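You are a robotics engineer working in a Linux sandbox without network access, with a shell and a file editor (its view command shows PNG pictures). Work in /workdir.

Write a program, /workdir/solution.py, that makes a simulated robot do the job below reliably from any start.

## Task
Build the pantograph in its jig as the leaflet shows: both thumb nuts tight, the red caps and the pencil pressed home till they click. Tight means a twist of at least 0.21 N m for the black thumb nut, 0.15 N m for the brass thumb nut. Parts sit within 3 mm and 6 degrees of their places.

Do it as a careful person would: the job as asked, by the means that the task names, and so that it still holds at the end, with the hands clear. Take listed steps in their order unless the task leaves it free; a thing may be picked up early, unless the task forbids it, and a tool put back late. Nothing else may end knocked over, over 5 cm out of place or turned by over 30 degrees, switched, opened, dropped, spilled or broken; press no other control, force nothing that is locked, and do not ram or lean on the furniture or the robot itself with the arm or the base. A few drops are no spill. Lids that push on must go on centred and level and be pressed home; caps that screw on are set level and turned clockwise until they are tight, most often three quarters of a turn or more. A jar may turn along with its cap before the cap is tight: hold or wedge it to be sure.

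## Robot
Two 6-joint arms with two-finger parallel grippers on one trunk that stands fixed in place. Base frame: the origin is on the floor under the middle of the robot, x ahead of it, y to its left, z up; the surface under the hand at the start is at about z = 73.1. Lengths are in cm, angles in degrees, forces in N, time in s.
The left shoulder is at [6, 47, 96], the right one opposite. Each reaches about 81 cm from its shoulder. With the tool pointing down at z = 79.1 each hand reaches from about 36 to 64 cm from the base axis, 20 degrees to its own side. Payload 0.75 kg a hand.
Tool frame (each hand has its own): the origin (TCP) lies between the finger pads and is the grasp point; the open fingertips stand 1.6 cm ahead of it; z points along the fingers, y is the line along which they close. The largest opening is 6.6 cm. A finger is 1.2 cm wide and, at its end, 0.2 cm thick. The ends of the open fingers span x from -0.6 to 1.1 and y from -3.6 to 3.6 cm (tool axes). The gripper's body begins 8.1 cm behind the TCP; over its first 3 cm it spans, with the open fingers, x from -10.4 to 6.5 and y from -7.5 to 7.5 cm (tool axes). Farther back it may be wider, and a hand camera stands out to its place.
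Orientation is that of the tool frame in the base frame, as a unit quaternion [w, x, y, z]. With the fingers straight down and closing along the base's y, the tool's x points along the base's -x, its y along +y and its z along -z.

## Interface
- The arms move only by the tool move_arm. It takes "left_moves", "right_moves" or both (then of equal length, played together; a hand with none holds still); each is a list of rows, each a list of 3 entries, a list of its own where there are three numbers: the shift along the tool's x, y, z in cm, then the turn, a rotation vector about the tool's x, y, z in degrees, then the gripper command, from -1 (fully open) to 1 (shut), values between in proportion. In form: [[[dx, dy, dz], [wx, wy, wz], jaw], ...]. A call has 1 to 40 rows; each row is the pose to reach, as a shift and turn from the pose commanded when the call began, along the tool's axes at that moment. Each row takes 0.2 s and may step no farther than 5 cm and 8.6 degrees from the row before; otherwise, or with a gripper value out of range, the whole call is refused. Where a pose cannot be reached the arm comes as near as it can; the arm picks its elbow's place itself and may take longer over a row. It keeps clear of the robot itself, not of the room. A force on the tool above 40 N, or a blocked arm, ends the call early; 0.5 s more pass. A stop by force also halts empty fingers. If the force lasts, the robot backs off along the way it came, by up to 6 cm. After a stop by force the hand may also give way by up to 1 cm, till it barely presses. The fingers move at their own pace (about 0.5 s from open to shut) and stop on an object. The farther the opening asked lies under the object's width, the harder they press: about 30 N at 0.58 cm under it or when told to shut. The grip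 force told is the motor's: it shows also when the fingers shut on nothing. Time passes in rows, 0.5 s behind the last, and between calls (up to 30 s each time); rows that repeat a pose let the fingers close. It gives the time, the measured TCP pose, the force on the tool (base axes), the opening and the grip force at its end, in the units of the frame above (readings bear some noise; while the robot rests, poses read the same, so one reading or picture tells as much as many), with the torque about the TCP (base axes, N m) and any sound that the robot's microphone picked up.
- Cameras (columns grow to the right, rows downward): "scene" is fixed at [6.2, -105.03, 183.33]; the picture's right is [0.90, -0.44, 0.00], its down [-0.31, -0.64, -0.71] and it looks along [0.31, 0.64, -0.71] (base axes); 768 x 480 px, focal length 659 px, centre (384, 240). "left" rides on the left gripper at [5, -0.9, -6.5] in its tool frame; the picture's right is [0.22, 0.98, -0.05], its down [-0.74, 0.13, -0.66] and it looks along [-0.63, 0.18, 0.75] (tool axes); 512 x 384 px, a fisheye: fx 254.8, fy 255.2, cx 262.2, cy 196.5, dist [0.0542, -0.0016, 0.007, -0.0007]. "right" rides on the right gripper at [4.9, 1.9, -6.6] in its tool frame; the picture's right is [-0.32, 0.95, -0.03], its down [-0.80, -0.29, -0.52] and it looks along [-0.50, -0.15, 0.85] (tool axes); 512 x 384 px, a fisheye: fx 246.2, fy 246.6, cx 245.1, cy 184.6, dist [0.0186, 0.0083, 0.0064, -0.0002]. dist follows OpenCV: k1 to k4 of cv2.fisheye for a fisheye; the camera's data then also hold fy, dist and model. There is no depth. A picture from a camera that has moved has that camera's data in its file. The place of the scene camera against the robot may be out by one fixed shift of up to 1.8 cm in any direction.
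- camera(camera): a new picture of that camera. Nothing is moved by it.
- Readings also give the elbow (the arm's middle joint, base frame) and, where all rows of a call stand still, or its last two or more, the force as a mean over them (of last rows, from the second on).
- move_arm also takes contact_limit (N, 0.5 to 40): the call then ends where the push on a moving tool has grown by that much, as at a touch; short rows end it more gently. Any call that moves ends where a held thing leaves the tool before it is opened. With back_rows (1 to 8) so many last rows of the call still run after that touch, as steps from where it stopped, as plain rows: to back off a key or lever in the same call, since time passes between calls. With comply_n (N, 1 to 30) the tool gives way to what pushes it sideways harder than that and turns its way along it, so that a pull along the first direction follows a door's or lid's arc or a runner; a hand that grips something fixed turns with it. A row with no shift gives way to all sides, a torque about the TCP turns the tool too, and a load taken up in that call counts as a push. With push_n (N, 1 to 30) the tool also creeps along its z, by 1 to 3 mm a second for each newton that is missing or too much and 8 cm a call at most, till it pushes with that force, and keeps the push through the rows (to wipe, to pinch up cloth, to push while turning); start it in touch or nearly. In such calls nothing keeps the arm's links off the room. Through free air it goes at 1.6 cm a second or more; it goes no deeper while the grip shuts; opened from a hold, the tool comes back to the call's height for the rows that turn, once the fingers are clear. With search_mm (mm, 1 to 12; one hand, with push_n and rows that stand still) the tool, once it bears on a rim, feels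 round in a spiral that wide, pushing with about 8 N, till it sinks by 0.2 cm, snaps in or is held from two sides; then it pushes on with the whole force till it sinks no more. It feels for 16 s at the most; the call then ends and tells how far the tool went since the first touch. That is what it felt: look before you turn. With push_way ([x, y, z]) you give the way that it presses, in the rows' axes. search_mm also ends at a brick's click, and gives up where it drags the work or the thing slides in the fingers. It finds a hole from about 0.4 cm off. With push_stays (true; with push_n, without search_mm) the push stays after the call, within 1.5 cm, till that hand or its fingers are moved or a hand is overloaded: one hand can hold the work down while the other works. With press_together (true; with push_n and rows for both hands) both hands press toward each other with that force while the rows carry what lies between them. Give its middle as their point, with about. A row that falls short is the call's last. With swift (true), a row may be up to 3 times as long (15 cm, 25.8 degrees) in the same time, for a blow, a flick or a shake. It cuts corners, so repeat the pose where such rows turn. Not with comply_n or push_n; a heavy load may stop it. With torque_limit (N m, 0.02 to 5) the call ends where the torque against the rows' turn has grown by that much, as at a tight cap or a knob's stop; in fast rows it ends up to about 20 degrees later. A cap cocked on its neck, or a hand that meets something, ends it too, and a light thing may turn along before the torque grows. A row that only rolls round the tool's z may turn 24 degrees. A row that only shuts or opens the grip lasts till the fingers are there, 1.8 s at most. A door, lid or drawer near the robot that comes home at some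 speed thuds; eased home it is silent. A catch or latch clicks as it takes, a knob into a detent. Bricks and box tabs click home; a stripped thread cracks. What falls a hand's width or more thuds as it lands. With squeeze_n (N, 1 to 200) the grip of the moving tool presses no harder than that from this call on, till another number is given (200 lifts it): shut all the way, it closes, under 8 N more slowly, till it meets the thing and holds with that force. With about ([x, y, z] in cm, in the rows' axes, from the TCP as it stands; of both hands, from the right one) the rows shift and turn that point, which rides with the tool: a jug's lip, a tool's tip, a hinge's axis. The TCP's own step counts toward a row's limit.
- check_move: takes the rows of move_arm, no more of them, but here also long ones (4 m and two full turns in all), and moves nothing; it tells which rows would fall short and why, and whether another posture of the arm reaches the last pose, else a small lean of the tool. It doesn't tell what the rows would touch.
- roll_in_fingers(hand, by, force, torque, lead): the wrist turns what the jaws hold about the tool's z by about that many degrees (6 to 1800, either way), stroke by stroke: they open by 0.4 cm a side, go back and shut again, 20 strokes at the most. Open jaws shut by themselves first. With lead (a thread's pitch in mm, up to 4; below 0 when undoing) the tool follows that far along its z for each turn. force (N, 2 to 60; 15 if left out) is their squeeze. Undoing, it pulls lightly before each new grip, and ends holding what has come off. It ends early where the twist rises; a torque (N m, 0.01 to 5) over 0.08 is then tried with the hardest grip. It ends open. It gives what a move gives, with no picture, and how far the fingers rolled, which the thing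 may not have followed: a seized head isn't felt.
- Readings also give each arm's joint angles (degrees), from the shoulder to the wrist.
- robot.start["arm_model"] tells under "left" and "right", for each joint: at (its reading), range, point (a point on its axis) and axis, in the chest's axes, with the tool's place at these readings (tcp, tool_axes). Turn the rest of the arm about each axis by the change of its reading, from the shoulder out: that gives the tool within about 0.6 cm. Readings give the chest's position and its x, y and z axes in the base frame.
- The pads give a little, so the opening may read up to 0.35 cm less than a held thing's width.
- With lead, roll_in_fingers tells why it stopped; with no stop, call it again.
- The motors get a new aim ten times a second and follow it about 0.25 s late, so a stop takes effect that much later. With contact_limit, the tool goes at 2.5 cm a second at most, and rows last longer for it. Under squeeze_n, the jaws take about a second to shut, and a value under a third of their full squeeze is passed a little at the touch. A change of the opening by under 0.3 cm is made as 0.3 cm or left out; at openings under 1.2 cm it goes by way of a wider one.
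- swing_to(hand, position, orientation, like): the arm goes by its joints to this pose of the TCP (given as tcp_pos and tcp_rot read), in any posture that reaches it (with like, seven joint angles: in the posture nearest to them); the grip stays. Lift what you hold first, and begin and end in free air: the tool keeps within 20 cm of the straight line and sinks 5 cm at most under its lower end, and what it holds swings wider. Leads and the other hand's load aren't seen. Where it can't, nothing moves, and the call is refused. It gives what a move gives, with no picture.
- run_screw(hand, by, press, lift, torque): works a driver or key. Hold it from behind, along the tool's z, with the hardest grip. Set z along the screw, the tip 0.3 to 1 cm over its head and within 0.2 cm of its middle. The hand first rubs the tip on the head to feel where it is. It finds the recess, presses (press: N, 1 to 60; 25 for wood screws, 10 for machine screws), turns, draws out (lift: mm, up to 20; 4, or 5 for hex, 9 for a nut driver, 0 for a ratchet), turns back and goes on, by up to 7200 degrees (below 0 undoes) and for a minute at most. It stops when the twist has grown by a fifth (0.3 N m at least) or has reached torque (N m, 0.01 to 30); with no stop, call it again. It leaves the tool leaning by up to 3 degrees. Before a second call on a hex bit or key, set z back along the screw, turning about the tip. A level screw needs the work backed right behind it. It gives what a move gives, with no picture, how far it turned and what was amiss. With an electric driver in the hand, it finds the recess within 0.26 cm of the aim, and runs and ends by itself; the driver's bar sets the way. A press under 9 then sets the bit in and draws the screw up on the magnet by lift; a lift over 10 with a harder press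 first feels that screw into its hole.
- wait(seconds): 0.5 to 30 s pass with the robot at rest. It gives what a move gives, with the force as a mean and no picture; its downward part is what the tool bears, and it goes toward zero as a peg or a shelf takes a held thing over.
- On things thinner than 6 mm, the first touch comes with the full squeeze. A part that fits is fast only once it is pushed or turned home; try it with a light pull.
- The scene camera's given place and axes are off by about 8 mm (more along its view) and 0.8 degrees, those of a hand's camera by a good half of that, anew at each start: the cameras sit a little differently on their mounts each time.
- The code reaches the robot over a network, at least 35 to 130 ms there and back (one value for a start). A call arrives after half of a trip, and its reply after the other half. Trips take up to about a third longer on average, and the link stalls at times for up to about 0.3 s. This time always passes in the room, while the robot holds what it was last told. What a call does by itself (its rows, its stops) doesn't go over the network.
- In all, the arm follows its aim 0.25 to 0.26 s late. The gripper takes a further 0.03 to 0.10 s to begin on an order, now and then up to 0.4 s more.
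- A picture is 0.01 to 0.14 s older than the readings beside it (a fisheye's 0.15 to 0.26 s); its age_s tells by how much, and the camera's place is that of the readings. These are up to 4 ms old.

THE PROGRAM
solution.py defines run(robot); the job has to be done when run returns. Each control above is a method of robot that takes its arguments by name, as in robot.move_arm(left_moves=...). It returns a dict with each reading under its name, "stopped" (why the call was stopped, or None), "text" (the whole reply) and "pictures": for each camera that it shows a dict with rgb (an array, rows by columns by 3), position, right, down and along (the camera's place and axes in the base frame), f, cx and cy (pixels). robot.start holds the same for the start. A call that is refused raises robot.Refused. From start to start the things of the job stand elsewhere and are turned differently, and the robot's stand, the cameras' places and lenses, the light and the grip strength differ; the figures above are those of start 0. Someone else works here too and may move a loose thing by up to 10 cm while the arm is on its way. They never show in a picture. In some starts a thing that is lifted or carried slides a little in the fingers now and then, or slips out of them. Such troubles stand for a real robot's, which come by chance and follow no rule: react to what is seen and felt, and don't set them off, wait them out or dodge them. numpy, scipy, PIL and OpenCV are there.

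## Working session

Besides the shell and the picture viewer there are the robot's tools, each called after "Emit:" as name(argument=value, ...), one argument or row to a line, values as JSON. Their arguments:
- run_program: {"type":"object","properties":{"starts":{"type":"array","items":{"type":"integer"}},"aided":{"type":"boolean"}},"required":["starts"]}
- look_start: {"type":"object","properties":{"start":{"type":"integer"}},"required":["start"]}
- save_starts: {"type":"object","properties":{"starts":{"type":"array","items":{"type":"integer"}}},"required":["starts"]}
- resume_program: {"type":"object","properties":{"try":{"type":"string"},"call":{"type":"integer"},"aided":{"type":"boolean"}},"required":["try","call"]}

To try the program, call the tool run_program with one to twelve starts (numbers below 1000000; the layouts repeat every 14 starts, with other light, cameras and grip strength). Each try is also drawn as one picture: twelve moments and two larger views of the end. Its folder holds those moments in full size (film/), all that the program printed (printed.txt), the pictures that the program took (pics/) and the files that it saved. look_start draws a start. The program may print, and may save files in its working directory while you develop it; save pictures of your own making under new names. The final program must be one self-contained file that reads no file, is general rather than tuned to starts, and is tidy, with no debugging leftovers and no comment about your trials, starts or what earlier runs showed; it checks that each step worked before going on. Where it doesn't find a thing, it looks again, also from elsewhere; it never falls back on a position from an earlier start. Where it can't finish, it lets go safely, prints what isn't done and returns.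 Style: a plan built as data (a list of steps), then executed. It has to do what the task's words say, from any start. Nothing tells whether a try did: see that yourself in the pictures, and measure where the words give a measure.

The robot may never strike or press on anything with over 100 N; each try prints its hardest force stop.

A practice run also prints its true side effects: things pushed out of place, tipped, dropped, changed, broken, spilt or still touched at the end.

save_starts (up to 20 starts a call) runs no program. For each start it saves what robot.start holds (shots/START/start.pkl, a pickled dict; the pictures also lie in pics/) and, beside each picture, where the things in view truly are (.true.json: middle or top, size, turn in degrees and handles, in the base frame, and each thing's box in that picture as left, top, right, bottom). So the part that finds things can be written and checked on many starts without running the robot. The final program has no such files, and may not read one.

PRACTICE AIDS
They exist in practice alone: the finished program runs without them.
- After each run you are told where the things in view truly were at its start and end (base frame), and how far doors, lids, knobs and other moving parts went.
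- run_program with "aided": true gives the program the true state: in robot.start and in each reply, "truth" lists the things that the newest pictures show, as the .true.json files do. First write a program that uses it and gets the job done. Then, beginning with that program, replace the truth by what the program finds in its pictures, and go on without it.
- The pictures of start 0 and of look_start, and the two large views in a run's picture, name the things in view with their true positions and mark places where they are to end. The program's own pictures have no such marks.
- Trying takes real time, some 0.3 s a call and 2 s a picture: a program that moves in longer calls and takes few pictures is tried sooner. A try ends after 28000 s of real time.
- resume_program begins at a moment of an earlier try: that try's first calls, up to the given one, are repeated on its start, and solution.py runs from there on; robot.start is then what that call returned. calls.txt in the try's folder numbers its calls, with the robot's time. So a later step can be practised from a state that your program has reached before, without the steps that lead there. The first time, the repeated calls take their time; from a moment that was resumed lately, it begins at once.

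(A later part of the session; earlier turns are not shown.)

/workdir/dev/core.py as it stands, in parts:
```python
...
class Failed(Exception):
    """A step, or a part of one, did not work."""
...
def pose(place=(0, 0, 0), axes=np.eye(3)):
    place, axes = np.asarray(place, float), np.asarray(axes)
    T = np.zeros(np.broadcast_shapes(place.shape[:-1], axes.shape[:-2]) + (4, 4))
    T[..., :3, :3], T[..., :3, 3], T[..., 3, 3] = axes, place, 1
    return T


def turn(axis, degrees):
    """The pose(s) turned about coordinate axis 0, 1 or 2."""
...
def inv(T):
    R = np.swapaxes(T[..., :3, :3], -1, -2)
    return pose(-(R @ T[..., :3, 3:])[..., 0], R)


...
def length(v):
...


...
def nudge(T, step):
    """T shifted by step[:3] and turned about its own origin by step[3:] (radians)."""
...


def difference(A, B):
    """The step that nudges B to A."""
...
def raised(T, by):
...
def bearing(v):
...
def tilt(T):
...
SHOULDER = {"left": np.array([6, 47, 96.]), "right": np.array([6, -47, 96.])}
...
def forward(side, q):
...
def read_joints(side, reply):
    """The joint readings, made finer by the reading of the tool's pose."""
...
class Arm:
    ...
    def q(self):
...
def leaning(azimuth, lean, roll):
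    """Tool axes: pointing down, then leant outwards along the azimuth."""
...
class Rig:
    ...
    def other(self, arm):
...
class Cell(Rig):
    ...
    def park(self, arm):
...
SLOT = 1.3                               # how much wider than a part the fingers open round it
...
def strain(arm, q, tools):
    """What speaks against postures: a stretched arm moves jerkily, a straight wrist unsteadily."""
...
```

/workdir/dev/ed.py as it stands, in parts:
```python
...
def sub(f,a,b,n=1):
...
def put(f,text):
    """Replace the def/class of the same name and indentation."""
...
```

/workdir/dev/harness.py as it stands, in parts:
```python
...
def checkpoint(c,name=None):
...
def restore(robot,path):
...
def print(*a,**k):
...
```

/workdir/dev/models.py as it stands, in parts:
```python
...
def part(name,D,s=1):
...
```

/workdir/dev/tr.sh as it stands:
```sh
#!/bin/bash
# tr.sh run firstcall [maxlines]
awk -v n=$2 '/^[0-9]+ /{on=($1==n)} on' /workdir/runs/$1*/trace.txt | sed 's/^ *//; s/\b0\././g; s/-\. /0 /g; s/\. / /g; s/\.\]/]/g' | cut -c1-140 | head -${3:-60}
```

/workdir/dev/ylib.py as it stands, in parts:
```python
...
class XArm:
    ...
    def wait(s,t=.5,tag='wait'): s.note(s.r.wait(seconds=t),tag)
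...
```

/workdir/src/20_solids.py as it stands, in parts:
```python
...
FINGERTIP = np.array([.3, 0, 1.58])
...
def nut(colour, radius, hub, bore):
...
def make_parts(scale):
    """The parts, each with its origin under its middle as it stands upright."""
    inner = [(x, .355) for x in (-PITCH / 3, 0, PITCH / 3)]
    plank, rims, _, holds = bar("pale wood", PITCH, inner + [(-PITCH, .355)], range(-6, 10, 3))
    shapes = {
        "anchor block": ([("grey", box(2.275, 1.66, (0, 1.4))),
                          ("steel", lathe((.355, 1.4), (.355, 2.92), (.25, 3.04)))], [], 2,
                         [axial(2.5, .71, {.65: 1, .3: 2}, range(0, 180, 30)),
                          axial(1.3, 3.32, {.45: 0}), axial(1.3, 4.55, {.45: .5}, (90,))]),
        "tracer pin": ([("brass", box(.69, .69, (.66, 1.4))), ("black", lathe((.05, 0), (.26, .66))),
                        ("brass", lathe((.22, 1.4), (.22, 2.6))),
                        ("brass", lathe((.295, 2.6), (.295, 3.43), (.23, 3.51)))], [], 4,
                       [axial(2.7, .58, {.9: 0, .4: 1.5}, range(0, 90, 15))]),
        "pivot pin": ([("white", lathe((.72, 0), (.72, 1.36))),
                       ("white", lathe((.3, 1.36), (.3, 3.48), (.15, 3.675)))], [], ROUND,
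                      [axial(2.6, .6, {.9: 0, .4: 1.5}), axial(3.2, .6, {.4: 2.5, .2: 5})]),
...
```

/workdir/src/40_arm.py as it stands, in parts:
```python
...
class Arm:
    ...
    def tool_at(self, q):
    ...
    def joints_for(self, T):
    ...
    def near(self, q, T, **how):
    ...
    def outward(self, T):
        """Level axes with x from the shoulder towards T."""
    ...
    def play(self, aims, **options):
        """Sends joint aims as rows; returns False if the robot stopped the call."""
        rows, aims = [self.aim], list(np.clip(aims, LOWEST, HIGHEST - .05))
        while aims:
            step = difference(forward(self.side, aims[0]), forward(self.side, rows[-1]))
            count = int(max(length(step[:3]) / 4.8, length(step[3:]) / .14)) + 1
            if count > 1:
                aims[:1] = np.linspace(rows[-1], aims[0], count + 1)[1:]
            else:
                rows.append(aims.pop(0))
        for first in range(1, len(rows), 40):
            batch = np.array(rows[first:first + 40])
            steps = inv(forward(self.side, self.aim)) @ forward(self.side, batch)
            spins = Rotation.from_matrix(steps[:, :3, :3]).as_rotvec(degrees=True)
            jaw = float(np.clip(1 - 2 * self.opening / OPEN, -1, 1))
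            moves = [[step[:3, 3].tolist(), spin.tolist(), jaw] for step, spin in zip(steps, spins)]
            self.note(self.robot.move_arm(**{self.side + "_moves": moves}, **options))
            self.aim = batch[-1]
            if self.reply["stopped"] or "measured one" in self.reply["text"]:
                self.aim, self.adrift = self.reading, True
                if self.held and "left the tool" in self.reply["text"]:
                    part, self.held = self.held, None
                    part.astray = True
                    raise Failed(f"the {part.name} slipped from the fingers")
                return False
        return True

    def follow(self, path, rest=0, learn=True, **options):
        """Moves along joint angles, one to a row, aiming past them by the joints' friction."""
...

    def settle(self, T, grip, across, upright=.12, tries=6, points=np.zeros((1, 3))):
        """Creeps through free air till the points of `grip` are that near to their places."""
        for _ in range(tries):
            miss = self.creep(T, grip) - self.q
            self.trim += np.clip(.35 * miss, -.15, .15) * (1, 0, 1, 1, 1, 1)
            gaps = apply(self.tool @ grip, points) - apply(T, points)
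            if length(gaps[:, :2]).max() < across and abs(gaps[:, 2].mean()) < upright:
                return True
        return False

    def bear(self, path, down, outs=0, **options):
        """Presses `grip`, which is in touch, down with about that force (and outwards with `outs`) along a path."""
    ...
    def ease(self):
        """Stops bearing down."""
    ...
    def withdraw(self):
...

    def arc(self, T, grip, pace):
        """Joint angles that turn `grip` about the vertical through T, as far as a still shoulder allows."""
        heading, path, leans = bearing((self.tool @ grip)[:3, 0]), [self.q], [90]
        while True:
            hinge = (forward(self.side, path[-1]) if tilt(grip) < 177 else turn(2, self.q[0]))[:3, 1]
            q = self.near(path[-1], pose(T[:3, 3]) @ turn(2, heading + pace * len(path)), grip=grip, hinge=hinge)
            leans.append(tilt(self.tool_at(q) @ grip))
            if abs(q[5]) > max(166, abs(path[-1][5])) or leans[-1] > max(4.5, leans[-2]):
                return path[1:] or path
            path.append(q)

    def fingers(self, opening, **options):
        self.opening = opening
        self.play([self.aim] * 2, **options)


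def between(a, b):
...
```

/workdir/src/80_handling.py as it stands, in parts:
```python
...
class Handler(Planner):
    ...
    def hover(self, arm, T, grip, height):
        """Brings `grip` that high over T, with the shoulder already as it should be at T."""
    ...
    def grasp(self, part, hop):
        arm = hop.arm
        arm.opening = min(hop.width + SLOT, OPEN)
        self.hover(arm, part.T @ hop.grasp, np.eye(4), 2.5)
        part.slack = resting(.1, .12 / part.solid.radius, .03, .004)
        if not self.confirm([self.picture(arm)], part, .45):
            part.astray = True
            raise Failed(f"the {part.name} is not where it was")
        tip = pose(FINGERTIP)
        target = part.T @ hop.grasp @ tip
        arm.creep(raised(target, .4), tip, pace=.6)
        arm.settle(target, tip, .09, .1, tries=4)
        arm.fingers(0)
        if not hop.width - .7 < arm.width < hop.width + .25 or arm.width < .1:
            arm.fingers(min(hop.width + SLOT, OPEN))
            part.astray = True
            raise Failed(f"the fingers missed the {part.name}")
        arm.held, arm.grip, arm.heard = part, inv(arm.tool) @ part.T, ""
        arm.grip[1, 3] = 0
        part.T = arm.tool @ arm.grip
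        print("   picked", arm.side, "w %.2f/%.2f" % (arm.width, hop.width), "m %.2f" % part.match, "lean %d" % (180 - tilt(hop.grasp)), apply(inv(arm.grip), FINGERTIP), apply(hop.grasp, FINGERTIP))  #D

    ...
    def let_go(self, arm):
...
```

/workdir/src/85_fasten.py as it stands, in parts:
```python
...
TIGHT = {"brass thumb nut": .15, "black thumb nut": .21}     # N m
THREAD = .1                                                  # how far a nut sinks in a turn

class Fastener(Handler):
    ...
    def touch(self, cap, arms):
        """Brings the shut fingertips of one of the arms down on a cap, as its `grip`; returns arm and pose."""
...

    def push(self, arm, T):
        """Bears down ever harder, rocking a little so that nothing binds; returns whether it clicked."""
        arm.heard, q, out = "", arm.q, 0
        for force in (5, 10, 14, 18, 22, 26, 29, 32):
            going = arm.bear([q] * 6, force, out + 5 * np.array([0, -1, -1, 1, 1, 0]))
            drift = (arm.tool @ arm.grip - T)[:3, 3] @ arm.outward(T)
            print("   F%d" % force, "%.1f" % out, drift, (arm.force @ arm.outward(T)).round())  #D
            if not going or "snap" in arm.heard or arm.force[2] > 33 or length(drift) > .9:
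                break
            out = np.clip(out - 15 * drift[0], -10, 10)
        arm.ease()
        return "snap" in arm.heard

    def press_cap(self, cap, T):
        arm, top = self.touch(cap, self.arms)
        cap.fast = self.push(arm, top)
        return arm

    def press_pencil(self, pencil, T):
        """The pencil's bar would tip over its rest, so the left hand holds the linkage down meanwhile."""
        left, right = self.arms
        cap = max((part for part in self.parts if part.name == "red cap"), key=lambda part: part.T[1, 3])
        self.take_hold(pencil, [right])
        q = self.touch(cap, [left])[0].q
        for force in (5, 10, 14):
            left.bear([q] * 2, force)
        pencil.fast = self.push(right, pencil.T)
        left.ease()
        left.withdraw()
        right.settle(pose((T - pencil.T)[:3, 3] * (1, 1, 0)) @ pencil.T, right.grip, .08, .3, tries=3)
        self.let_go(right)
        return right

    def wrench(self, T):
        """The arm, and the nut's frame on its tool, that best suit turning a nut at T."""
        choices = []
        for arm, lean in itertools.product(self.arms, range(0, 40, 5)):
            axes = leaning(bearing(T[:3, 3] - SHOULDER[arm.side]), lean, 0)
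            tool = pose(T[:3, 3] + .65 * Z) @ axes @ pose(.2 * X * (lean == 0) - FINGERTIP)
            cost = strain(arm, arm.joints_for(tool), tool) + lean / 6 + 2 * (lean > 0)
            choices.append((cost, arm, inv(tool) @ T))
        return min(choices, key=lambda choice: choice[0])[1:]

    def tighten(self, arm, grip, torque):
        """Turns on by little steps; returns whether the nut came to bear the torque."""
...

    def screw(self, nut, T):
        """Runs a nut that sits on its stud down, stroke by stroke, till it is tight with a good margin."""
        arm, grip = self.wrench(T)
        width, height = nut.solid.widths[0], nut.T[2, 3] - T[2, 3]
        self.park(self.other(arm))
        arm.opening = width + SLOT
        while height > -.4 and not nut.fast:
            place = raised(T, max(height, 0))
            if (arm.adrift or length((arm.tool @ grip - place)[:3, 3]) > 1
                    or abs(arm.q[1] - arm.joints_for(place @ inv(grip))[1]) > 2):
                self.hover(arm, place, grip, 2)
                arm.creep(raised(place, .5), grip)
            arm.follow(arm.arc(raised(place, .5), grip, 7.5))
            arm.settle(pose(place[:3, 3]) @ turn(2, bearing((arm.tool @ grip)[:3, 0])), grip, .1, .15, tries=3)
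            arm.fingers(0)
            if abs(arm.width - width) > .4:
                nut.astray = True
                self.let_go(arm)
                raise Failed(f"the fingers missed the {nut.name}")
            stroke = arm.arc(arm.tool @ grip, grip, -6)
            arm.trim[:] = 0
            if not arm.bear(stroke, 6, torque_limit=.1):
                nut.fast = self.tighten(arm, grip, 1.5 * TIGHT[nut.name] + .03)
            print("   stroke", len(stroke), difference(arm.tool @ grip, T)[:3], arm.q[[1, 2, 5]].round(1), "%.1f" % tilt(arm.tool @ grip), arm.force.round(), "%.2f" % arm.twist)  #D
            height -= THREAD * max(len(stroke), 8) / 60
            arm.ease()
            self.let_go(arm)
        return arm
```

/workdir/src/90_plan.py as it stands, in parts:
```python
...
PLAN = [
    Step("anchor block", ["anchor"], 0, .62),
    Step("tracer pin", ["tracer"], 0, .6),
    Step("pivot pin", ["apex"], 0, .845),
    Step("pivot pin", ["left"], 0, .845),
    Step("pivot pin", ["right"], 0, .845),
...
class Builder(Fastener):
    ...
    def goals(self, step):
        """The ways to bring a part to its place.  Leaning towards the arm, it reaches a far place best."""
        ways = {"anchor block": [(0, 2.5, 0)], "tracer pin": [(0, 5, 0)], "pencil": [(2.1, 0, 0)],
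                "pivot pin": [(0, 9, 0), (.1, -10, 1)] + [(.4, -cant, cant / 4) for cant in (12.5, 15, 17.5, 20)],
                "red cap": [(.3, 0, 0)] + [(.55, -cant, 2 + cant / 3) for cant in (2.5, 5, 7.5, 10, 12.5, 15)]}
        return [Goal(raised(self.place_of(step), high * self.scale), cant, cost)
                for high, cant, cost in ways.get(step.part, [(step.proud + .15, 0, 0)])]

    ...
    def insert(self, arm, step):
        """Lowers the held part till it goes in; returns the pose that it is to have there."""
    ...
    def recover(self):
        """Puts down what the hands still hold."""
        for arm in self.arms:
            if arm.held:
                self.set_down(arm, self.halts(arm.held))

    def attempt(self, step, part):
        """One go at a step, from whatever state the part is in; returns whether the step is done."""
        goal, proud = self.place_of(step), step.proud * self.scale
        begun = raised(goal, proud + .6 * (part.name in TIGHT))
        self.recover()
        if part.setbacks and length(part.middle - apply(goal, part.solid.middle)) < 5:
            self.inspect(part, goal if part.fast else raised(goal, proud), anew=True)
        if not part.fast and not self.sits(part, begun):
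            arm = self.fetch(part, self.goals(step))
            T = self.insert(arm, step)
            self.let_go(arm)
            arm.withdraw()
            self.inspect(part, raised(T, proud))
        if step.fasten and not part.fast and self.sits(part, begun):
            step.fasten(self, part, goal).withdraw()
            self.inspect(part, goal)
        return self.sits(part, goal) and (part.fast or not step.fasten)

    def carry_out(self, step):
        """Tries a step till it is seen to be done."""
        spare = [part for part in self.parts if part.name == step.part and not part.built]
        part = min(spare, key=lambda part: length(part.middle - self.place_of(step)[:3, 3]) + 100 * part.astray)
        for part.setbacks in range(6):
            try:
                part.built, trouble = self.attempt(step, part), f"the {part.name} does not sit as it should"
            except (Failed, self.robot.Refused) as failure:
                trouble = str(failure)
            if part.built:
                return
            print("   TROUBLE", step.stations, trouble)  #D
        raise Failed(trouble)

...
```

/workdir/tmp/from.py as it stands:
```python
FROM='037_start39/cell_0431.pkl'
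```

Emit:
run_program(
  starts=[2,19],
  aided=true,
)

```text
start 2: the program ran to its end; ended at 46 s after 38 calls; force stops 8, the hardest at 56 N; side effects: none; picture: runs/041_start2/film.png
truly, at the start (base frame, cm): anchor block middle [72.4, -33.1, 74.6], turned -126.0 degrees; tracer pin middle [64.0, -43.3, 74.8], turned 71.0 degrees; pivot pin middle [58.9, -31.7, 74.9], turned 148.0 degrees; pivot pin middle [56.5, -32.9, 74.9], turned 11.0 degrees; pivot pin middle [54.4, -37.7, 74.9], turned -144.0 degrees; anchor bar middle [37.9, 40.2, 74.3], turned 179.0 degrees; pencil bar middle [39.0, 33.6, 75.0], turned -171.0 degrees; short bar middle [34.3, 28.6, 74.3], turned 15.0 degrees; short bar middle [36.4, 24.0, 74.3], turned -161.0 degrees; black thumb nut middle [69.0, -41.1, 73.9], turned -176.0 degrees; brass thumb nut middle [66.1, -38.1, 73.9], turned -10.0 degrees; pivot cap middle [62.3, -32.7, 73.8], turned -97.0 degrees; pivot cap middle [58.9, -35.9, 73.8], turned -167.0 degrees; pivot cap middle [57.3, -41.3, 73.8], turned -101.0 degrees; green pencil middle [70.0, -45.6, 77.7], turned 159.0 degrees; parts board middle [64.3, -37.1, 75.0], turned -111.0 degrees
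truly, at the end (base frame, cm): anchor block middle [72.3, -33.2, 74.6], turned -126.0 degrees; tracer pin middle [63.8, -43.2, 74.8], turned 67.0 degrees; pivot pin middle [58.8, -31.6, 74.9], turned 147.0 degrees; pivot pin middle [56.4, -32.8, 74.9], turned 10.0 degrees; pivot pin middle [54.2, -37.7, 74.9], turned -144.0 degrees; anchor bar middle [37.9, 40.2, 74.3], turned 179.0 degrees; pencil bar middle [39.0, 33.6, 75.0], turned -171.0 degrees; short bar middle [34.3, 28.6, 74.3], turned 15.0 degrees; short bar middle [36.4, 24.0, 74.3], turned -161.0 degrees; black thumb nut middle [68.9, -41.1, 73.9], turned -177.0 degrees; brass thumb nut middle [65.9, -38.1, 73.9], turned -10.0 degrees; pivot cap middle [62.2, -32.7, 73.8], turned -97.0 degrees; pivot cap middle [58.8, -35.9, 73.8], turned -168.0 degrees; pivot cap middle [57.1, -41.2, 73.8], turned -101.0 degrees; parts board middle [64.2, -37.1, 75.0], turned -112.0 degrees; leaflet middle [83.9, 7.0, 86.2], turned -84.0 degrees
right descent [70.24 70.33 70.3 ]
right push [70.2  36.91 10.21] [70.28 36.39 10.47] [70.28 36.39 10.47] [70.28 36.39 10.47] [ 82.77 -47.18  82.77]
right beyond [69.86 37.19 10.19] [70.4  36.39 10.1 ] [70.43 36.32 10.13] [70.45 36.26 10.19] [70.45 36.26 10.19] [ 82.81 -47.1   82.73]
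left descent [70.15 69.97 70.07]
left push [70.44 36.71 10.48] [70.43 36.7  10.38] [70.43 36.7  10.38] [70.43 36.7  10.38] [82.65 47.   82.33]
left beyond [69.92 36.94 10.44] [70.24 36.5  10.5 ] [70.23 36.49 10.5 ] [70.23 36.49 10.5 ] [70.23 36.49 10.5 ] [82.74 46.97 82.73]

start 19: the program ran to its end; ended at 47 s after 38 calls; force stops 8, the hardest at 55 N; side effects: none; picture: runs/041_start19/film.png
truly, at the start (base frame, cm): anchor block middle [63.4, -32.1, 74.6], turned 23.0 degrees; tracer pin middle [57.6, -41.7, 74.9], turned 0.0 degrees; pivot pin middle [46.9, -28.0, 74.9], turned -27.0 degrees; pivot pin middle [48.9, -34.7, 74.9], turned 133.0 degrees; pivot pin middle [48.4, -40.5, 74.9], turned -147.0 degrees; anchor bar middle [46.7, 41.0, 74.2], turned 21.0 degrees; pencil bar middle [46.4, 36.6, 74.9], turned -160.0 degrees; short bar middle [42.2, 28.9, 74.2], turned -160.0 degrees; short bar middle [43.3, 23.6, 74.2], turned -149.0 degrees; black thumb nut middle [63.5, -38.7, 73.9], turned -85.0 degrees; brass thumb nut middle [56.6, -38.3, 73.9], turned 110.0 degrees; pivot cap middle [51.4, -27.9, 73.8], turned 17.0 degrees; pivot cap middle [52.8, -33.6, 73.8], turned -42.0 degrees; pivot cap middle [52.9, -42.0, 73.8], turned 163.0 degrees; green pencil middle [64.2, -42.1, 77.8], turned 177.0 degrees; parts board middle [56.0, -35.6, 75.0], turned -93.0 degrees
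truly, at the end (base frame, cm): anchor block middle [63.4, -32.1, 74.6], turned 23.0 degrees; tracer pin middle [57.6, -41.7, 74.9], turned 0.0 degrees; pivot pin middle [46.9, -28.0, 74.9], turned -27.0 degrees; pivot pin middle [48.9, -34.7, 74.9], turned 133.0 degrees; pivot pin middle [48.4, -40.5, 74.9], turned -147.0 degrees; anchor bar middle [46.7, 41.0, 74.2], turned 21.0 degrees; pencil bar middle [46.4, 36.6, 74.9], turned -160.0 degrees; short bar middle [42.2, 28.9, 74.2], turned -160.0 degrees; short bar middle [43.3, 23.6, 74.2], turned -149.0 degrees; brass thumb nut middle [56.6, -38.3, 73.9], turned 110.0 degrees; pivot cap middle [51.4, -27.9, 73.8], turned 17.0 degrees; pivot cap middle [52.8, -33.6, 73.8], turned -42.0 degrees; pivot cap middle [52.9, -42.0, 73.8], turned 163.0 degrees; parts board middle [56.0, -35.6, 75.0], turned -93.0 degrees; parts board middle [49.1, 33.5, 73.2], turned -76.0 degrees; leaflet middle [82.1, 7.0, 86.4], turned -86.0 degrees
right descent [69.85 70.12 70.17]
right push [70.28 36.9  10.3 ] [70.46 35.88 10.52] [70.46 35.87 10.37] [70.46 35.87 10.37] [ 82.9  -46.98  82.98]
right beyond [69.88 37.01  9.99] [70.11 36.71 10.1 ] [70.11 36.71 10.1 ] [70.11 36.71 10.1 ] [70.1  36.71 10.11] [ 82.77 -47.    82.86]
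left descent [70.28 70.33 70.3 ]
left push [70.44 36.69 10.32] [70.46 36.49 10.32] [70.46 36.49 10.32] [70.47 36.48 10.32] [82.72 47.1  82.49]
left beyond [69.83 37.29  9.79] [70.06 36.98  9.79] [70.06 36.98  9.79] [70.06 36.98  9.79] [70.06 36.98  9.79] [82.74 47.17 82.8 ]
```

```bash
cd /workdir && cut -c1-150 runs/041_start19/trace.txt | head -9
```

```text
  [5] swing_to: stopped (right hand): the force on the tool passed its limit at 40 N (the readings are from after the stop); the commanded pose is now
  [6] move_arm: None ['right hand out of reach, approached as far as the arm can: row 1 (row 1: joint 2 at its end (1 is at the shoulder); short by 2.
  [7] swing_to: stopped (right hand): the force on the tool passed its limit at 40 N (the readings are from after the stop); the commanded pose is now
  [8] move_arm: None ['right hand out of reach, approached as far as the arm can: row 1 (row 1: joint 2 at its end (1 is at the shoulder); short by 5.
  [10] move_arm: None ['right hand out of reach, approached as far as the arm can: row 1 (row 1: joint 2 at its end (1 is at the shoulder); short by 0
  [11] move_arm: None ['right hand out of reach, approached as far as the arm can: row 1 (row 1: joint 2 at its end (1 is at the shoulder); short by 0
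  [12] move_arm: None ['right hand out of reach, approached as far as the arm can: row 1 (row 1: joint 2 at its end (1 is at the shoulder); short by 0
  [13] swing_to: stopped (right hand): the force on the tool passed its limit at 54 N (the readings are from after the stop); the commanded pose is no
  [15] move_arm: None ['right hand out of reach, approached as far as the arm can: row 1 (row 1: joint 2 at its end (1 is at the shoulder); short by 0
```

```bash
cd /workdir && grep -o "^ *\[[0-9]*\]\|short by.*" runs/041_start19/trace.txt | tr '\n' ' ' | cut -c1-900; echo; dev/tr.sh 039_start53 709 40 | grep -v "^settled\|^pecked"; dev/tr.sh 039_start53 580 3;  dev/tr.sh 039_start42 76 30; cat src/50_rig.py | sed -n 1,50p
```

```text
  [5]   [6] short by 2.3 cm and 1.0 degrees)']   [7]   [8] short by 5.6 cm and 4.0 degrees)']   [10] short by 0.0 cm and 0.0 degrees)']   [11] short by 0.0 cm and 0.0 degrees)']   [12] short by 0.0 cm and 0.0 degrees)']   [13]   [15] short by 0.4 cm and 0.0 degrees)']   [16] short by 0.4 cm and 0.0 degrees)']   [17] short by 0.4 cm and 0.0 degrees)']   [18] short by 0.4 cm and 0.0 degrees)']   [19]   [24]   [25] short by 2.3 cm and 1.0 degrees)']   [26]   [27] short by 5.6 cm and 4.0 degrees)']   [29] short by 0.0 cm and 0.0 degrees)']   [30] short by 0.0 cm and 0.0 degrees)']   [31] short by 0.0 cm and 0.0 degrees)']   [32]   [34] short by 0.4 cm and 0.0 degrees)']   [35] short by 0.4 cm and 0.0 degrees)']   [36] short by 0.4 cm and 0.0 degrees)']   [37] short by 0.4 cm and 0.0 degrees)']   [38] 

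709 pencil ['pencil']
picked right w .59/.68 m .69 lean 0 [.06 .02 5.7] [ 0 5.72]
grip [-.07 -.03 -.05 .52 -.38 -.23] m .61 [33.6 32.4 81.9 .4 70.7 -.3] 0
lower [.08 -.01 .63] [-.1 .9 -] [6 -1 4]
lower [.21 .08 .07] [ -.3 -.1] [7 1 7]
seated True .60 130 [.04 .01 -.01 -.02 .07 -.05]
picked right w .59/.68 m .63 lean 0 [.1 .02 5.8] [0 0 5.72]
touch left [-41.3 58 52.7 -.3 39 .1] [.11 .04 .12]
F5 .0 [-.14 -.04 -.12] [2 -1 9]
F10 2.1 [-.06 -.04 -.16] [3 -1 11]
[753] move_arm: None ['heard: snap']
F14 3.1 [-.09 -.05 -.36] [3  13]
seated True .68 72 [-.07 0 .26 .01 -.41 -.15]
TROUBLE ['pencil'] the pencil does not sit as it should
seated True .59 253 [-.06 .01 -.01 .31 .1 .06]
580 black thumb nut ['anchor']
TROUBLE ['anchor'] the black thumb nut is not where it was
picked right w 2.97/3.04 m .76 lean 39 [.07 -.11 .7] [.08 -.13 .78]
76 anchor block ['anchor']
picked right w .72/.73 m .74 lean 29 [.21 -.15 1.98] [.29 -.17 2]
grip [.07 .03 .04 -1.6 -.11 .5] m .77 [52.2 64 40.1 7.5 52.5 -13.8] 2.5
settled [-.38 -.04 .55] [ 3.1 -.1] [2  -1]
landed [-.44 -.09 .03] [.1 2.7 -.3] [17 -2 3]
swept [.07 -.16 -.05] [0 .8 -] [11 -2 7]
sunk [.12 -.17 -.07] [-.1 .3 -.2] [9 -1 7]
grip [-.1 -.03 -.01 -1.93 -3.16 -4.8] m .78 [52.9 63.7 40.4 5.3 52 -12.2] 2.5
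grip [-.01 .04  -1.73 -1.08 -3.32] m .76 [53.6 66.6 34.3 1.9 57.7 -4.8] 2.5
settled [-.37 -.01 .69] [ 1 -.1] [-15  -2]
landed [-.5 -.09 .09] [0 .9 -] [4  1]
swept [.06 -.11 -] [-.2 -1 .1] [5 -1 7]
sunk [.35 -.15 .02] [-.2 -2.1 .1] [15 -1 5]
grip [-.1 -.02 .01 -1.13 -2.87 -2.72] m .75 [54.3 67.9 30.9 -.5 60.4 .6] 2.5
grip [.06 .02 .01 -.23 -.65 -.52] m .77 [54.7 70.8 25.4 -2.1 64.5 4.3] 2.5
settled [-.48 .09 .49] [.1 -.5 .1] [-10  -1]
landed [-.58 -.08 .09] [.1 -.3 -.2] [-2  ]
swept [.07 -.03 -] [-.1 -2.4 .1] [7 -1 ]
sunk [-.04 .01 -.47] [-.1 -2.3 .2] [-1 0 -1]
seated True .69 212 [-.07 -.04 .03 .04 .18 .22]
# ------------------------------------------------------------- calibration

TABLE_GUESS = 73.1
SIGHT = unit(np.array([0, -.27, 1]))             # in a hand's picture, clear of the fingers


def leaning(azimuth, lean, roll):
    """Tool axes: pointing down, then leant outwards along the azimuth."""
    return turn(2, azimuth) @ turn(1, 180 - np.asarray(lean)) @ turn(2, roll)


class Rig:
    """The two arms and their cameras, calibrated against the jig."""

    def __init__(self, robot):
        self.robot = robot
        self.arms = [Arm(robot, side) for side in SHOULDER]
        self.scale, self.table = 1., TABLE_GUESS
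        self.jig = Thing("jig", make_jig(1.), None)

    def other(self, arm):
        return self.arms[arm is self.arms[0]]

    def limbs(self, arm):
        return [Thing("limb", *body) for body in arm.bodies(arm.q, arm.width)]

    def picture(self, arm):
        """A view from the arm's camera, with the robot's own parts left out."""
        view = View(self.robot.camera(camera=arm.side)["pictures"][arm.side], arm.tool @ arm.mount)
        eye, far = view.T[:3, 3], apply(view.T, view.rays * 100)
        for limb in self.limbs(arm)[:2] + self.limbs(self.other(arm)):
            view.cover(limb.hides(eye, far, .06))
        if arm.white is None:
            at, shown = view.index(view.grid)
            colours = view.image[at][shown & (view.on_level(self.table)[:, 0] < 68).reshape(shown.shape)]
            arm.white = np.median(colours[colours[:, 1] > .75 * np.percentile(colours[:, 1], 90)], 0)
        view.balance(arm.white)
        return view

    def facing(self, arm, target, distance, azimuth, lean, roll):
        """Joint angles that show the target from that far; the azimuth counts from the arm's."""
        axes = leaning(bearing(target - SHOULDER[arm.side]) + azimuth, lean, roll)
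        eye = arm.mount[:3, 3] + np.multiply.outer(distance, arm.mount[:3, :3] @ SIGHT)
        return arm.joints_for(pose(target) @ axes @ pose(-eye))

    def find_jig(self, arm):
        """Looks for the green plate from high up, and returns its pose as this arm reckons it."""
        middle = self.jig.solid.middle * (.7, 1, 0)
        for y in (0, -18, 18):
            q = self.facing(arm, np.array([50, y, self.table]), 38, 0, 10, 0)
```

```bash
cd /workdir && for s in 53:77 43:76 48:76 50:76 49:76; do dev/tr.sh 039_start${s%:*} ${s#*:} 30 | grep -v "^settled\|^seated" | cut -c1-100; done
```

```text
77 anchor block ['anchor']
picked right w 3.04/3.11 m .73 lean 5 [-.07  .75] [-.04  .8]
picked left w .66/.67 m .79 lean 0 [-.05 -.08 1.85] [0  1.73]
grip [.02 .01 -.06 -.59 -.87 .44] m .73 [-40.5 53.7 57.7 .2 72.7 -5.6] 2.5
landed [-.58 0 .05] [-.3 .7 .2] [10 -1 4]
swept [.07 .01 -.03] [.1 -1.5 .1] [8 1 4]
sunk [.21  -.26] [-.2 -2.5 ] [9  1]
grip [.14 .02 -.07 -.11 3.2 -.25] m .75 [-40.1 54.6 56.2 -.7 74.1 -5.4] 2.5
landed [-.56 -.01 .07] [-.1 4.3 .1] [10  6]
swept [.03 .01 -.04] [-.1 2.2 -] [6  5]
sunk [.16 -.04 -.14] [-.1 1.2 -] [10 0 5]
grip [.33 .01 -.05 -.24 5.81 -5.88] m .77 [-40.2 52.4 60.5 -.6 69.4 -5.4] 2.5
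grip [-.02 -.01 -.05 -.38 1.11 -.74] m .75 [-40.3 48.1 69.3 -.4 59.1 .6] 2.5
landed [-.58 -.03 .07] [-.1 3.4 -] [9 -1 5]
swept [.01 -.07 -.08] [-.2 .9 -] [3 0 4]
sunk [.18 -.04 -.15] [-.1 -.2 -.2] [9 -1 7]
grip [.38 .01 -.12 -1.54 8.26 -5.38] m .72 [-40.2 47.5 70 -1 58.3 1.6] 2.5
grip [.03 -.03 -.03 .79 1.47 -.89] m .75 [-39.2 43.2 79.5 -4.5 45.8 10.2] 2.5
landed [-.54 -.02 .05] [-.1 3.9 -] [7 1 4]
swept [-.01 .03 -.09] [-.2 1 .2] [-1 1 7]
sunk [.09 .01 -.41] [0 -.7 .1] [6 1 -1]
76 anchor block ['anchor']
picked right w 3.33/3.40 m .81 lean 0 [-.01  .81] [0 0 .87]
picked left w .75/.73 m .75 lean 0 [.02 .04 1.89] [  1.89]
grip [-.02 .02 -.01 -.16 .12 .18] m .74 [-37.3 48.8 68.2 -.2 67.6 -4.2] 2.5
landed [-.57 -.02 .04] [-.1 2.8 .1] [10 0 8]
swept [.11  -.09] [-.1 .4 -] [7  7]
sunk [.23 .01 -.12] [-.1 -.6 ] [10  7]
grip [.5 .04 -.13 -.93 10.5 -2.14] m .72 [-37.3 48.4 68.9 -.3 67.1 -4.5] 2.5
grip [.01 -.03 -.01 -.13 .41 -.41] m .74 [-37.3 42.3 81.4 -.9 51.3 -2] 2.5
landed [-.56 -.09 .03] [ 2.9 -.3] [8  6]
swept [.17 -.03 -.07] [.1 -.1 -.1] [7 0 7]
sunk [.3 -.03 -.12] [.2 -1.3 -.5] [7 -1 7]
grip [.45 .01 -.19 -1.76 9.74 -6.87] m .69 [-37.3 42.1 82.3 -.8 50.5 -1.5] 2.5
grip [.04 -.02  .38 .41 -.4] m .71 [-36.2 38.1 90.5 -5.2 37.7 9.8] 2.5
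landed [-.45 -.11 -.06] [-.3 3.3 .1] [6  4]
swept [.03 .02 -.48] [0  .1] [6 1 -1]
sunk [.02 .03 -.69] [ -.8 -] [5 2 4]
76 anchor block ['anchor']
picked right w 3.32/3.38 m .75 lean 15 [-.07 .01 .91] [-.12 0 .88]
picked left w .74/.72 m .74 lean 0 [-.02 -.03 1.78] [0 0 1.88]
grip [-.01 .03 .02 -.47 -.7 .21] m .73 [-38.3 49.3 66.4 -.1 69.4 -6.6] 2.5
landed [-.6 .02 .02] [-.1 2.1 -] [10 0 5]
swept [.04 .07 -.09] [.1 -.1 -.3] [8 1 7]
sunk [.29 .07 -.17] [ -1.2 .1] [9 1 7]
grip [.52 .07 -.14 -.98 11.03 -2.36] m .72 [-38.1 49.2 66.8 -.6 69.5 -6.2] 2.5
grip [ -.06 -.01 .02 .74 -.53] m .74 [-38.1 42.6 79.7 -.8 53.3 -3.8] 2.5
landed [-.58 -.02 .03] [0 3.4 -.2] [8 1 6]
swept [.01 -.04 -.11] [.2 .7 -.4] [6  7]
sunk [.05 -.04 -.13] [.2 -.3 -.3] [3 -1 9]
grip [.24 .02 -.08 .29 6.99 -7.02] m .74 [-38.2 42.2 80.9 -.5 52 -3.4] 2.5
grip [.02 -.02 -.04 .21 .7 -.24] m .69 [-38.4 38.7 88.4 -.1 41.6 3.6] 2.5
landed [-.49  .04] [-.1 3 .1] [7 1 5]
swept [ .04 -.26] [.1  ] [3 2 -]
sunk [.06 .03 -.56] [-.1 -1 -.1] [2  4]
76 anchor block ['anchor']
picked right w .64/.66 m .74 lean 30 [ -.24 1.74] [0 -.3 1.8]
picked left w .64/.66 m .80 lean 0 [.18  1.4] [ 0 1.72]
grip [.08 -.03 0 1.4 1.35 -.19] m .71 [-39.7 49.6 66.4 .3 68.8 51.1] 2.5
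landed [-.57 .03 .06] [.2 4.1 .2] [8 -1 7]
swept [-.16 .02 -.04] [.1 2.2 .1] [-1 0 7]
sunk [.04 .02 -.26] [ .7 ] [5 0 2]
grip [-.01 .03 .02 -.17 -1.21 -.72] m .71 [-39.8 48.2 69.2 -.1 65.9 51.4] 2.5
landed [-.54 -.04 .03] [-.1 1.6 -] [9 -1 7]
swept [-.07  -.04] [0 -.6 ] [5 1 11]
sunk [.02 .04 -.31] [-.1 -1.9 .2] [2  ]
grip [-.03 0 -.03 .03 -1.03 .46] m .73 [-40.2 48.7 68.2 .9 66.9 51.4] 2.5
landed [-.56 .02 .05] [.1 1.5 -.1] [10 1 6]
swept [-.01 .03 -.22] [ -1.1 .3] [7  -1]
sunk [.02 .03 -.53] [.1 -2.2 -.2] [9 1 6]
76 anchor block ['anchor']
picked right w .72/.71 m .72 lean 45 [-.36 .24 1.99] [-.4 .23 2.03]
grip [-.02 .02 -.01 -1.53 .31 -.03] m .73 [54.3 58.7 55.8 16 28.7 -20.4] 2.5
landed [-.47 -.26 .03] [.1 5.3 -.2] [16 -1 -1]
swept [.07 -.02 -.18] [-.2 1.6 .2] [11 -1 1]
sunk [.2 .05 -.27] [-.4 0 .1] [12 -1 1]
grip [.1 -.05 -.16 .69 4.14 .45] m .74 [54.8 58.1 56.8 13.1 27.3 -17.7] 2.5
grip [.02  .02 .16 .25 -.13] m .69 [54.2 57.5 59.5 21.4 23.5 -26.1] 2.5
landed [-.45 -.12 .07] [.2 5.9 -.3] [14 -2 1]
swept [ -.04 -.39] [-.2 .9 -.1] [8 -1 -3]
sunk [.03 -.03 -.55] [-.4 -.5 -.3] [7 -1 ]
```

```bash
cd /workdir && python3 - <<'E'
import glob,re
for d in sorted(glob.glob('runs/03[479]*')):
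    t=open(d+'/trace.txt').read()
    for b in re.split(r'\n(?=\d+ )',t):
        if 'anchor block' in b.split('\n')[0] and 'picked' in b:
            p=re.findall(r'picked (\w+) w \S+/(\S+)',b)[-1]; q=re.findall(r'  grip .*\] m \S+ (\[.*\])',b)
            print(d[5:],p,b.count('swept'),q[0] if q else '')
E
```

```text
034_start14 ('right', '0.73') 1 [52.1 59.7 50.5 10. 41.1 -17.]
034_start15 ('left', '0.73') 1 [-37.4 48.7 68.3 0.1 67.9 -4.1]
034_start19 ('left', '0.69') 1 [-38.1 46.2 72.7 0.5 65.9 -10.5]
034_start23 ('right', '0.63') 1 [53.7 62.6 47.8 10.2 42.3 -16.4]
034_start26 ('right', '0.74') 1 [64. 67.1 36.7 -23.2 47.6 38.4]
034_start27 ('right', '0.71') 1 [56. 69.1 36.9 1.8 34.2 -1.6]
037_start28 ('left', '0.73') 3 [52.4 64.3 40. 7.2 52.1 -13.4]
037_start29 ('left', '0.73') 1 [-37.3 48.8 67.7 -0. 68.9 -4.5]
037_start31 ('left', '0.68') 3 [-34.2 40.5 84. 0.2 61.2 -10.7]
037_start32 ('right', '0.70') 1 [59.6 61. 49.7 -21.8 41.7 36.2]
037_start34 ('left', '0.72') 2 [-38.3 49.1 66.8 0. 69.2 -6.6]
037_start35 ('right', '0.70') 1 [54.9 58.2 56.4 12.5 28. -18.2]
037_start36 ('left', '0.66') 1 [-40.1 49.7 65.7 1. 69.6 50.8]
037_start38 ('right', '0.73') 1 [62.1 70.3 33.2 -26.1 44.7 40.4]
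037_start39 ('right', '0.66') 1 [55.5 68.2 37.7 -0.7 34.1 1.1]
037_start40 ('right', '0.74') 1 [63.9 67.8 35.4 -22.9 47.4 38.]
039_start42 ('right', '0.73') 3 [52.2 64. 40.1 7.5 52.5 -13.8]
039_start43 ('left', '0.73') 3 [-37.3 48.8 68.2 -0.2 67.6 -4.2]
039_start45 ('left', '0.68') 1 [-34.1 40.2 85.1 0. 60.5 -10.]
039_start46 ('right', '0.70') 1 [59.4 60.1 51. -21.5 39.9 36.3]
039_start48 ('left', '0.72') 3 [-38.3 49.3 66.4 -0.1 69.4 -6.6]
039_start49 ('right', '0.71') 2 [54.3 58.7 55.8 16. 28.7 -20.4]
039_start50 ('left', '0.66') 3 [-39.7 49.6 66.4 0.3 68.8 51.1]
039_start51 ('right', '0.63') 1 [54. 62.4 48.7 8.9 40.7 -16.]
039_start52 ('right', '0.73') 1 [62.2 69.8 34.9 -27.6 42.9 41.7]
039_start53 ('left', '0.67') 4 [-40.5 53.7 57.7 0.2 72.7 -5.6]
039_start54 ('right', '0.73') 1 [63.7 68.9 32.6 -20.6 50.4 36.]
039_start55 ('right', '0.71') 1 [55.9 68.9 36.4 1.5 36. -1.6]
```

```bash
cd /workdir && python3 - <<'E'
import glob,re
for d in sorted(glob.glob('runs/039*')):
    t=open(d+'/trace.txt').read(); o=d[14:]
    for b in re.split(r'\n(?=\d+ )',t):
        if 'thumb nut' in b.split('\n')[0] and 'twists' in b:
            o+=' | '+' '.join('%d'%(100*float(x)) for x in re.findall(r'twists \[(.*)\]',b)[-1].split()[1:])
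    print(o)
E
```

```text
42 | 18 28 25 | 27 37 44
43 | 15 18 19 24 19 26 34
45 | 21 22 25 23 28 | 23 35 35
46 | 27 32 | 24 34 41
48 | 16 18 14 16 5 18 20 32 | 22 28 40 51
49 | 28 38 | 28 41
50 | 25 23 10 7 13 23 19 6 -6 -3 -5 13 30 42 | 26 26 21 30 35 37
51
52 | 14 38 | 28 35 44
53 | 17 16 18 23 24 26 23 21 15 5 13 21 23 24 28 | 24 34 38
54 | 19 19 21 27 31 | 33 51
55 | 14 28 26 | 21 40 45
```

```bash
cd /workdir && python3 - <<'E'
import sys; sys.path.insert(0,'dev')
from ed import *
A='src/40_arm.py'; F='src/85_fasten.py'; P='src/90_plan.py'
sub(A,'''            self.aim = batch[-1]
''','''            self.aim = batch[-1]
            self.adrift |= "out of reach" in self.reply["text"]
''')
put(A,'''
    def creep(self, T, grip, pace=.4, hinge=None):
        """Takes `grip` straight to T while its friction holds the shoulder; returns the aimed angles."""
        start, path = self.tool @ grip, [self.q]
        hinge = turn(2, self.q[0])[:3, 1] if hinge is None else hinge
        gap = difference(T, start)
        count = int(max(length(gap[:3]) / pace, length(gap[3:]) / .1)) + 1
        for k in range(count):
            path.append(self.near(path[-1], nudge(start, gap * (k + 1) / count), grip=grip, hinge=hinge))
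        self.follow(path[1:])
        return path[-1]
''')
sub(A,'points=np.zeros((1, 3))):','points=np.zeros((1, 3)), hinge=None):')
sub(A,'miss = self.creep(T, grip) - self.q','miss = self.creep(T, grip, hinge=hinge) - self.q')
put(A,'''
    def arc(self, T, grip, pace):
        """Joint angles that turn `grip` about the vertical through T, as far as a still shoulder allows."""
        heading, path, leans = bearing((self.tool @ grip)[:3, 0]), [self.q], [90]
        while True:
            q = self.near(path[-1], pose(T[:3, 3]) @ turn(2, heading + pace * len(path)), grip=grip,
                          hinge=self.hinge(path[-1], grip))
            leans.append(tilt(self.tool_at(q) @ grip))
            if abs(q[5]) > max(166, abs(path[-1][5])) or leans[-1] > max(4, leans[-2]):
                return path[1:] or path
            path.append(q)

    def hinge(self, q, grip):
        """The axis about which the tool gives as it turns `grip`; a leaning tool rocks on its pads."""
        return (forward(self.side, q) if tilt(grip) < 177 else turn(2, q[0]))[:3, 1]
''')
put(F,'''
    def push(self, arm, T):
        """Bears down ever harder, rocking a little so that nothing binds, till there is a click."""
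        q, out = arm.q, 0
        for force in (5, 10, 14, 18, 22, 26, 29, 32):
            going = arm.bear([q] * 6, force, out + 5 * np.array([0, -1, -1, 1, 1, 0]))
            drift = (arm.tool @ arm.grip - T)[:3, 3] @ arm.outward(T)
            print("   F%d" % force, "%.1f" % out, drift, (arm.force @ arm.outward(T)).round())  #D
            if not going or self.clicked() or arm.force[2] > 31 or length(drift) > .9:
                break
            out = np.clip(out - 15 * drift[0], -10, 10)
        arm.ease()

    def clicked(self):
        return any("snap" in arm.heard for arm in self.arms)
''')
put(F,'''
    def press_cap(self, cap, T):
        arm, top = self.touch(cap, self.arms)
        self.push(arm, top)
        arm.withdraw()
        return self.clicked()
''')
sub(F,'pencil.fast = self.push(right, pencil.T)','self.push(right, pencil.T)')
sub(F,'''        self.let_go(right)
        return right
''','''        self.let_go(right)
        right.withdraw()
        return self.clicked()
''')
put(F,'''
    def wrench(self, T):
        """The arm, and the nut's frame on its tool, that best suit turning a nut at T."""
        choices = []
        for arm, lean in itertools.product(self.arms, np.r_[0, 7.5:40:2.5]):
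            axes = leaning(bearing(T[:3, 3] - SHOULDER[arm.side]), lean, 0)
            tool = pose(T[:3, 3] + .65 * Z) @ axes @ pose(-FINGERTIP)
            cost = strain(arm, arm.joints_for(tool), tool) + lean / 8 + LEAN_COST * (lean > 0)
            choices.append((cost, arm, inv(tool) @ T))
        return min(choices, key=lambda choice: choice[0])[1:]
''')
sub(F,'THREAD = .1 ','LEAN_COST = 1.2\nTHREAD = .1 ')
put(F,'''
    def tighten(self, arm, T, width):
        """Turns on by little steps while the fingers hold the nut well; yields the torques that it bears."""
        last = 0
        for q in arm.arc(arm.tool @ arm.grip, arm.grip, -3)[:25]:
            if not arm.bear([q] * 2, 10) or arm.width < width - .35 or (T - arm.tool @ arm.grip)[2, 3] > .5:
                return
            print("   twist %.2f w %.2f" % (arm.twist, arm.width))  #D
            yield (last + arm.twist) / 2
            last = arm.twist
''')
put(F,'''
    def screw(self, nut, T):
        """Runs a nut that sits on its stud down, stroke by stroke; returns whether it is tight with a margin."""
        arm, grip = self.wrench(T)
        width, height, margin, tight = nut.solid.widths[0], nut.T[2, 3] - T[2, 3], 1.5, False
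        self.park(self.other(arm))
        arm.opening, arm.grip = width + SLOT, grip
        while height > -.4 and not tight:
            place = raised(T, max(height, 0))
            if (arm.adrift or length((arm.tool @ grip - place)[:3, 3]) > 1
                    or abs(arm.q[1] - arm.joints_for(place @ inv(grip))[1]) > 2):
                self.hover(arm, place, grip, 2)
                arm.creep(raised(place, .5), grip)
            arm.follow(arm.arc(raised(place, .5), grip, 7.5))
            place = pose(place[:3, 3]) @ turn(2, bearing((arm.tool @ grip)[:3, 0]))
            arm.settle(place, grip, .12, .15, hinge=arm.hinge(arm.q, grip))
            arm.fingers(0)
            if abs(arm.width - width) > .4:
                nut.astray = True
                self.let_go(arm)
                raise Failed(f"the fingers missed the {nut.name}")
            stroke = arm.arc(raised(place, (arm.tool @ grip - place)[2, 3]), grip, -6)
            height -= THREAD * max(len(stroke), 8) / 60
            arm.trim[:] = 0
            if not arm.bear(stroke, 13, torque_limit=.1):
                twists = [0]
                for twist in self.tighten(arm, T, width):
                    twists.append(twist - .03)
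                    tight = twists[-1] > margin * TIGHT[nut.name]
                    if tight or len(twists) > 5 and max(twists) < .06:
                        break
                if max(twists) > TIGHT[nut.name]:
                    margin = max(margin - .2, 1.1)
            print("   stroke", len(stroke), difference(arm.tool @ grip, T)[:3], arm.q[[1, 2, 5]].round(1), "%.1f" % tilt(arm.tool @ grip), arm.force.round(), "%.2f" % arm.twist)  #D
            arm.ease()
            self.let_go(arm)
        arm.withdraw()
        return tight
''')
sub(P,'''            step.fasten(self, part, goal).withdraw()
''','''            part.fast = step.fasten(self, part, goal)
''')
sub(P,'''        for part.setbacks in range(6):
''','''        for arm in self.arms:
            arm.heard = ""
        for part.setbacks in range(6):
''')
sub('src/80_handling.py','arm.held, arm.grip, arm.heard = part, inv(arm.tool) @ part.T, ""','arm.held, arm.grip = part, inv(arm.tool) @ part.T')
sub(P,'"anchor block": [(0, 2.5, 0)]','"anchor block": [(0, 4.5, 0)]')
sub('src/20_solids.py','{.65: 1, .3: 2}','{.65: 9, .3: 10}')
E
cat > dev/x15.py <<'E'
def pick_up(robot):
    """The checkpoint, among those listed, that fits the state this run starts from."""
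    def miss(p): return sum(np.abs(a.reading-read_joints(a.side,robot.start)).max() for a in restore(robot,p).arms)
    c=restore(robot,min(FROM,key=miss) if len(FROM)>1 else FROM[0]); S=make_parts(c.scale)
    for p in c.parts: p.solid=S[p.name]
    return c
def main(robot):
    if 'left_tcp_pos' not in robot.start: robot.start=robot.wait(seconds=.5)
    c=pick_up(robot)
    for st in PLAN[sum(p.built for p in c.parts):][:COUNT]:
        print(checkpoint(c),st.part,st.stations)
        c.carry_out(st)
    print(checkpoint(c))
E
cat > dev/from.sh <<'E'
#!/bin/bash
# [X=script] from.sh COUNT 027_start13:417 ...
cd /workdir; n=$1; shift; (echo "COUNT=$n"; echo "FROM=["; for a in "$@"; do printf "'%s/cell_%04d.pkl'," ${a%:*} ${a#*:}; done; echo "]") > tmp/from.py; dev/mk.sh dev/x15.py $X tmp/from.py
E
dev/from.sh 1 039_start43:612 039_start43:76 039_start53:77; cd dev; python3 t4.py 0, 039_start42 039_start43 039_start45 039_start46 039_start48 039_start49 039_start50 039_start51 039_start52 039_start53 039_start54 039_start55 | grep -v "=="
```

```text
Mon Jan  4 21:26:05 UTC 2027
anchor blo anchor r lean 35 tip [0.3 2. ] q [ 97. -105.] ->[ 60. 51. 10. 39. -17.] cant 4.5 t0.3
anchor blo anchor r lean 1 tip [-0. 0.9] q [99. 54.] ->[55. 63. -0. 62. 0.] cant 0 l lean 5 tip [0. 1.9] q [70. -0.] ->[47. 75. 0. 58. -5.] cant 4.5 t0.6
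anchor blo anchor r lean 1 tip [0. 0.8] q [ 64. -82.] ->[55. 63. -0. 63. 0.] cant 0 l lean 0 tip [-0. 1.8] q [63. -0.] ->[ 41. 86. 0. 57. -10.] cant 4.5 t0.6
anchor blo anchor r lean 40 tip [0.2 2. ] q [ 70. -66.] ->[ 61. 52. -25. 37. 40.] cant 4.5 t0.3
anchor blo anchor r lean 15 tip [-0.1 0.9] q [53. 72.] ->[46. 83. -0. 36. 0.] cant 0 l lean 5 tip [0. 1.9] q [71. -0.] ->[47. 75. 1. 58. -7.] cant 4.5 t0.6
anchor blo anchor r lean 45 tip [-0.4 2. ] q [ 50. 101.] ->[ 59. 59. 16. 23. -21.] cant 4.5 t0.3
anchor blo anchor r lean 30 tip [0. 0.8] q [73. 4.] ->[41. 98. -1. 12. 1.] cant 0 l lean 0 tip [0. 1.7] q [ 64. -60.] ->[51. 65. 0. 68. 21.] cant 4.5 t0.6
anchor blo anchor r lean 35 tip [-0.3 1.7] q [107. 125.] ->[ 64. 48. 11. 39. -18.] cant 4.5 t0.4
anchor blo anchor r lean 50 tip [0.3 2.1] q [ 67. -76.] ->[ 68. 44. -40. 33. 55.] cant 4.5 t0.3
anchor blo anchor r lean 5 tip [-0. 0.8] q [ 84. -74.] ->[59. 54. -0. 72. 0.] cant 0 l lean 5 tip [-0. 1.7] q [70. -0.] ->[52. 65. 1. 63. -6.] cant 4.5 t0.6
anchor blo anchor r lean 40 tip [0.4 2.1] q [ 82. -73.] ->[ 65. 44. 9. 36. -14.] cant 4.5 t0.3
anchor blo anchor r lean 46 tip [0.2 2.3] q [100. -40.] ->[70. 37. -1. 33. 1.] cant 4.5 t0.3
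```

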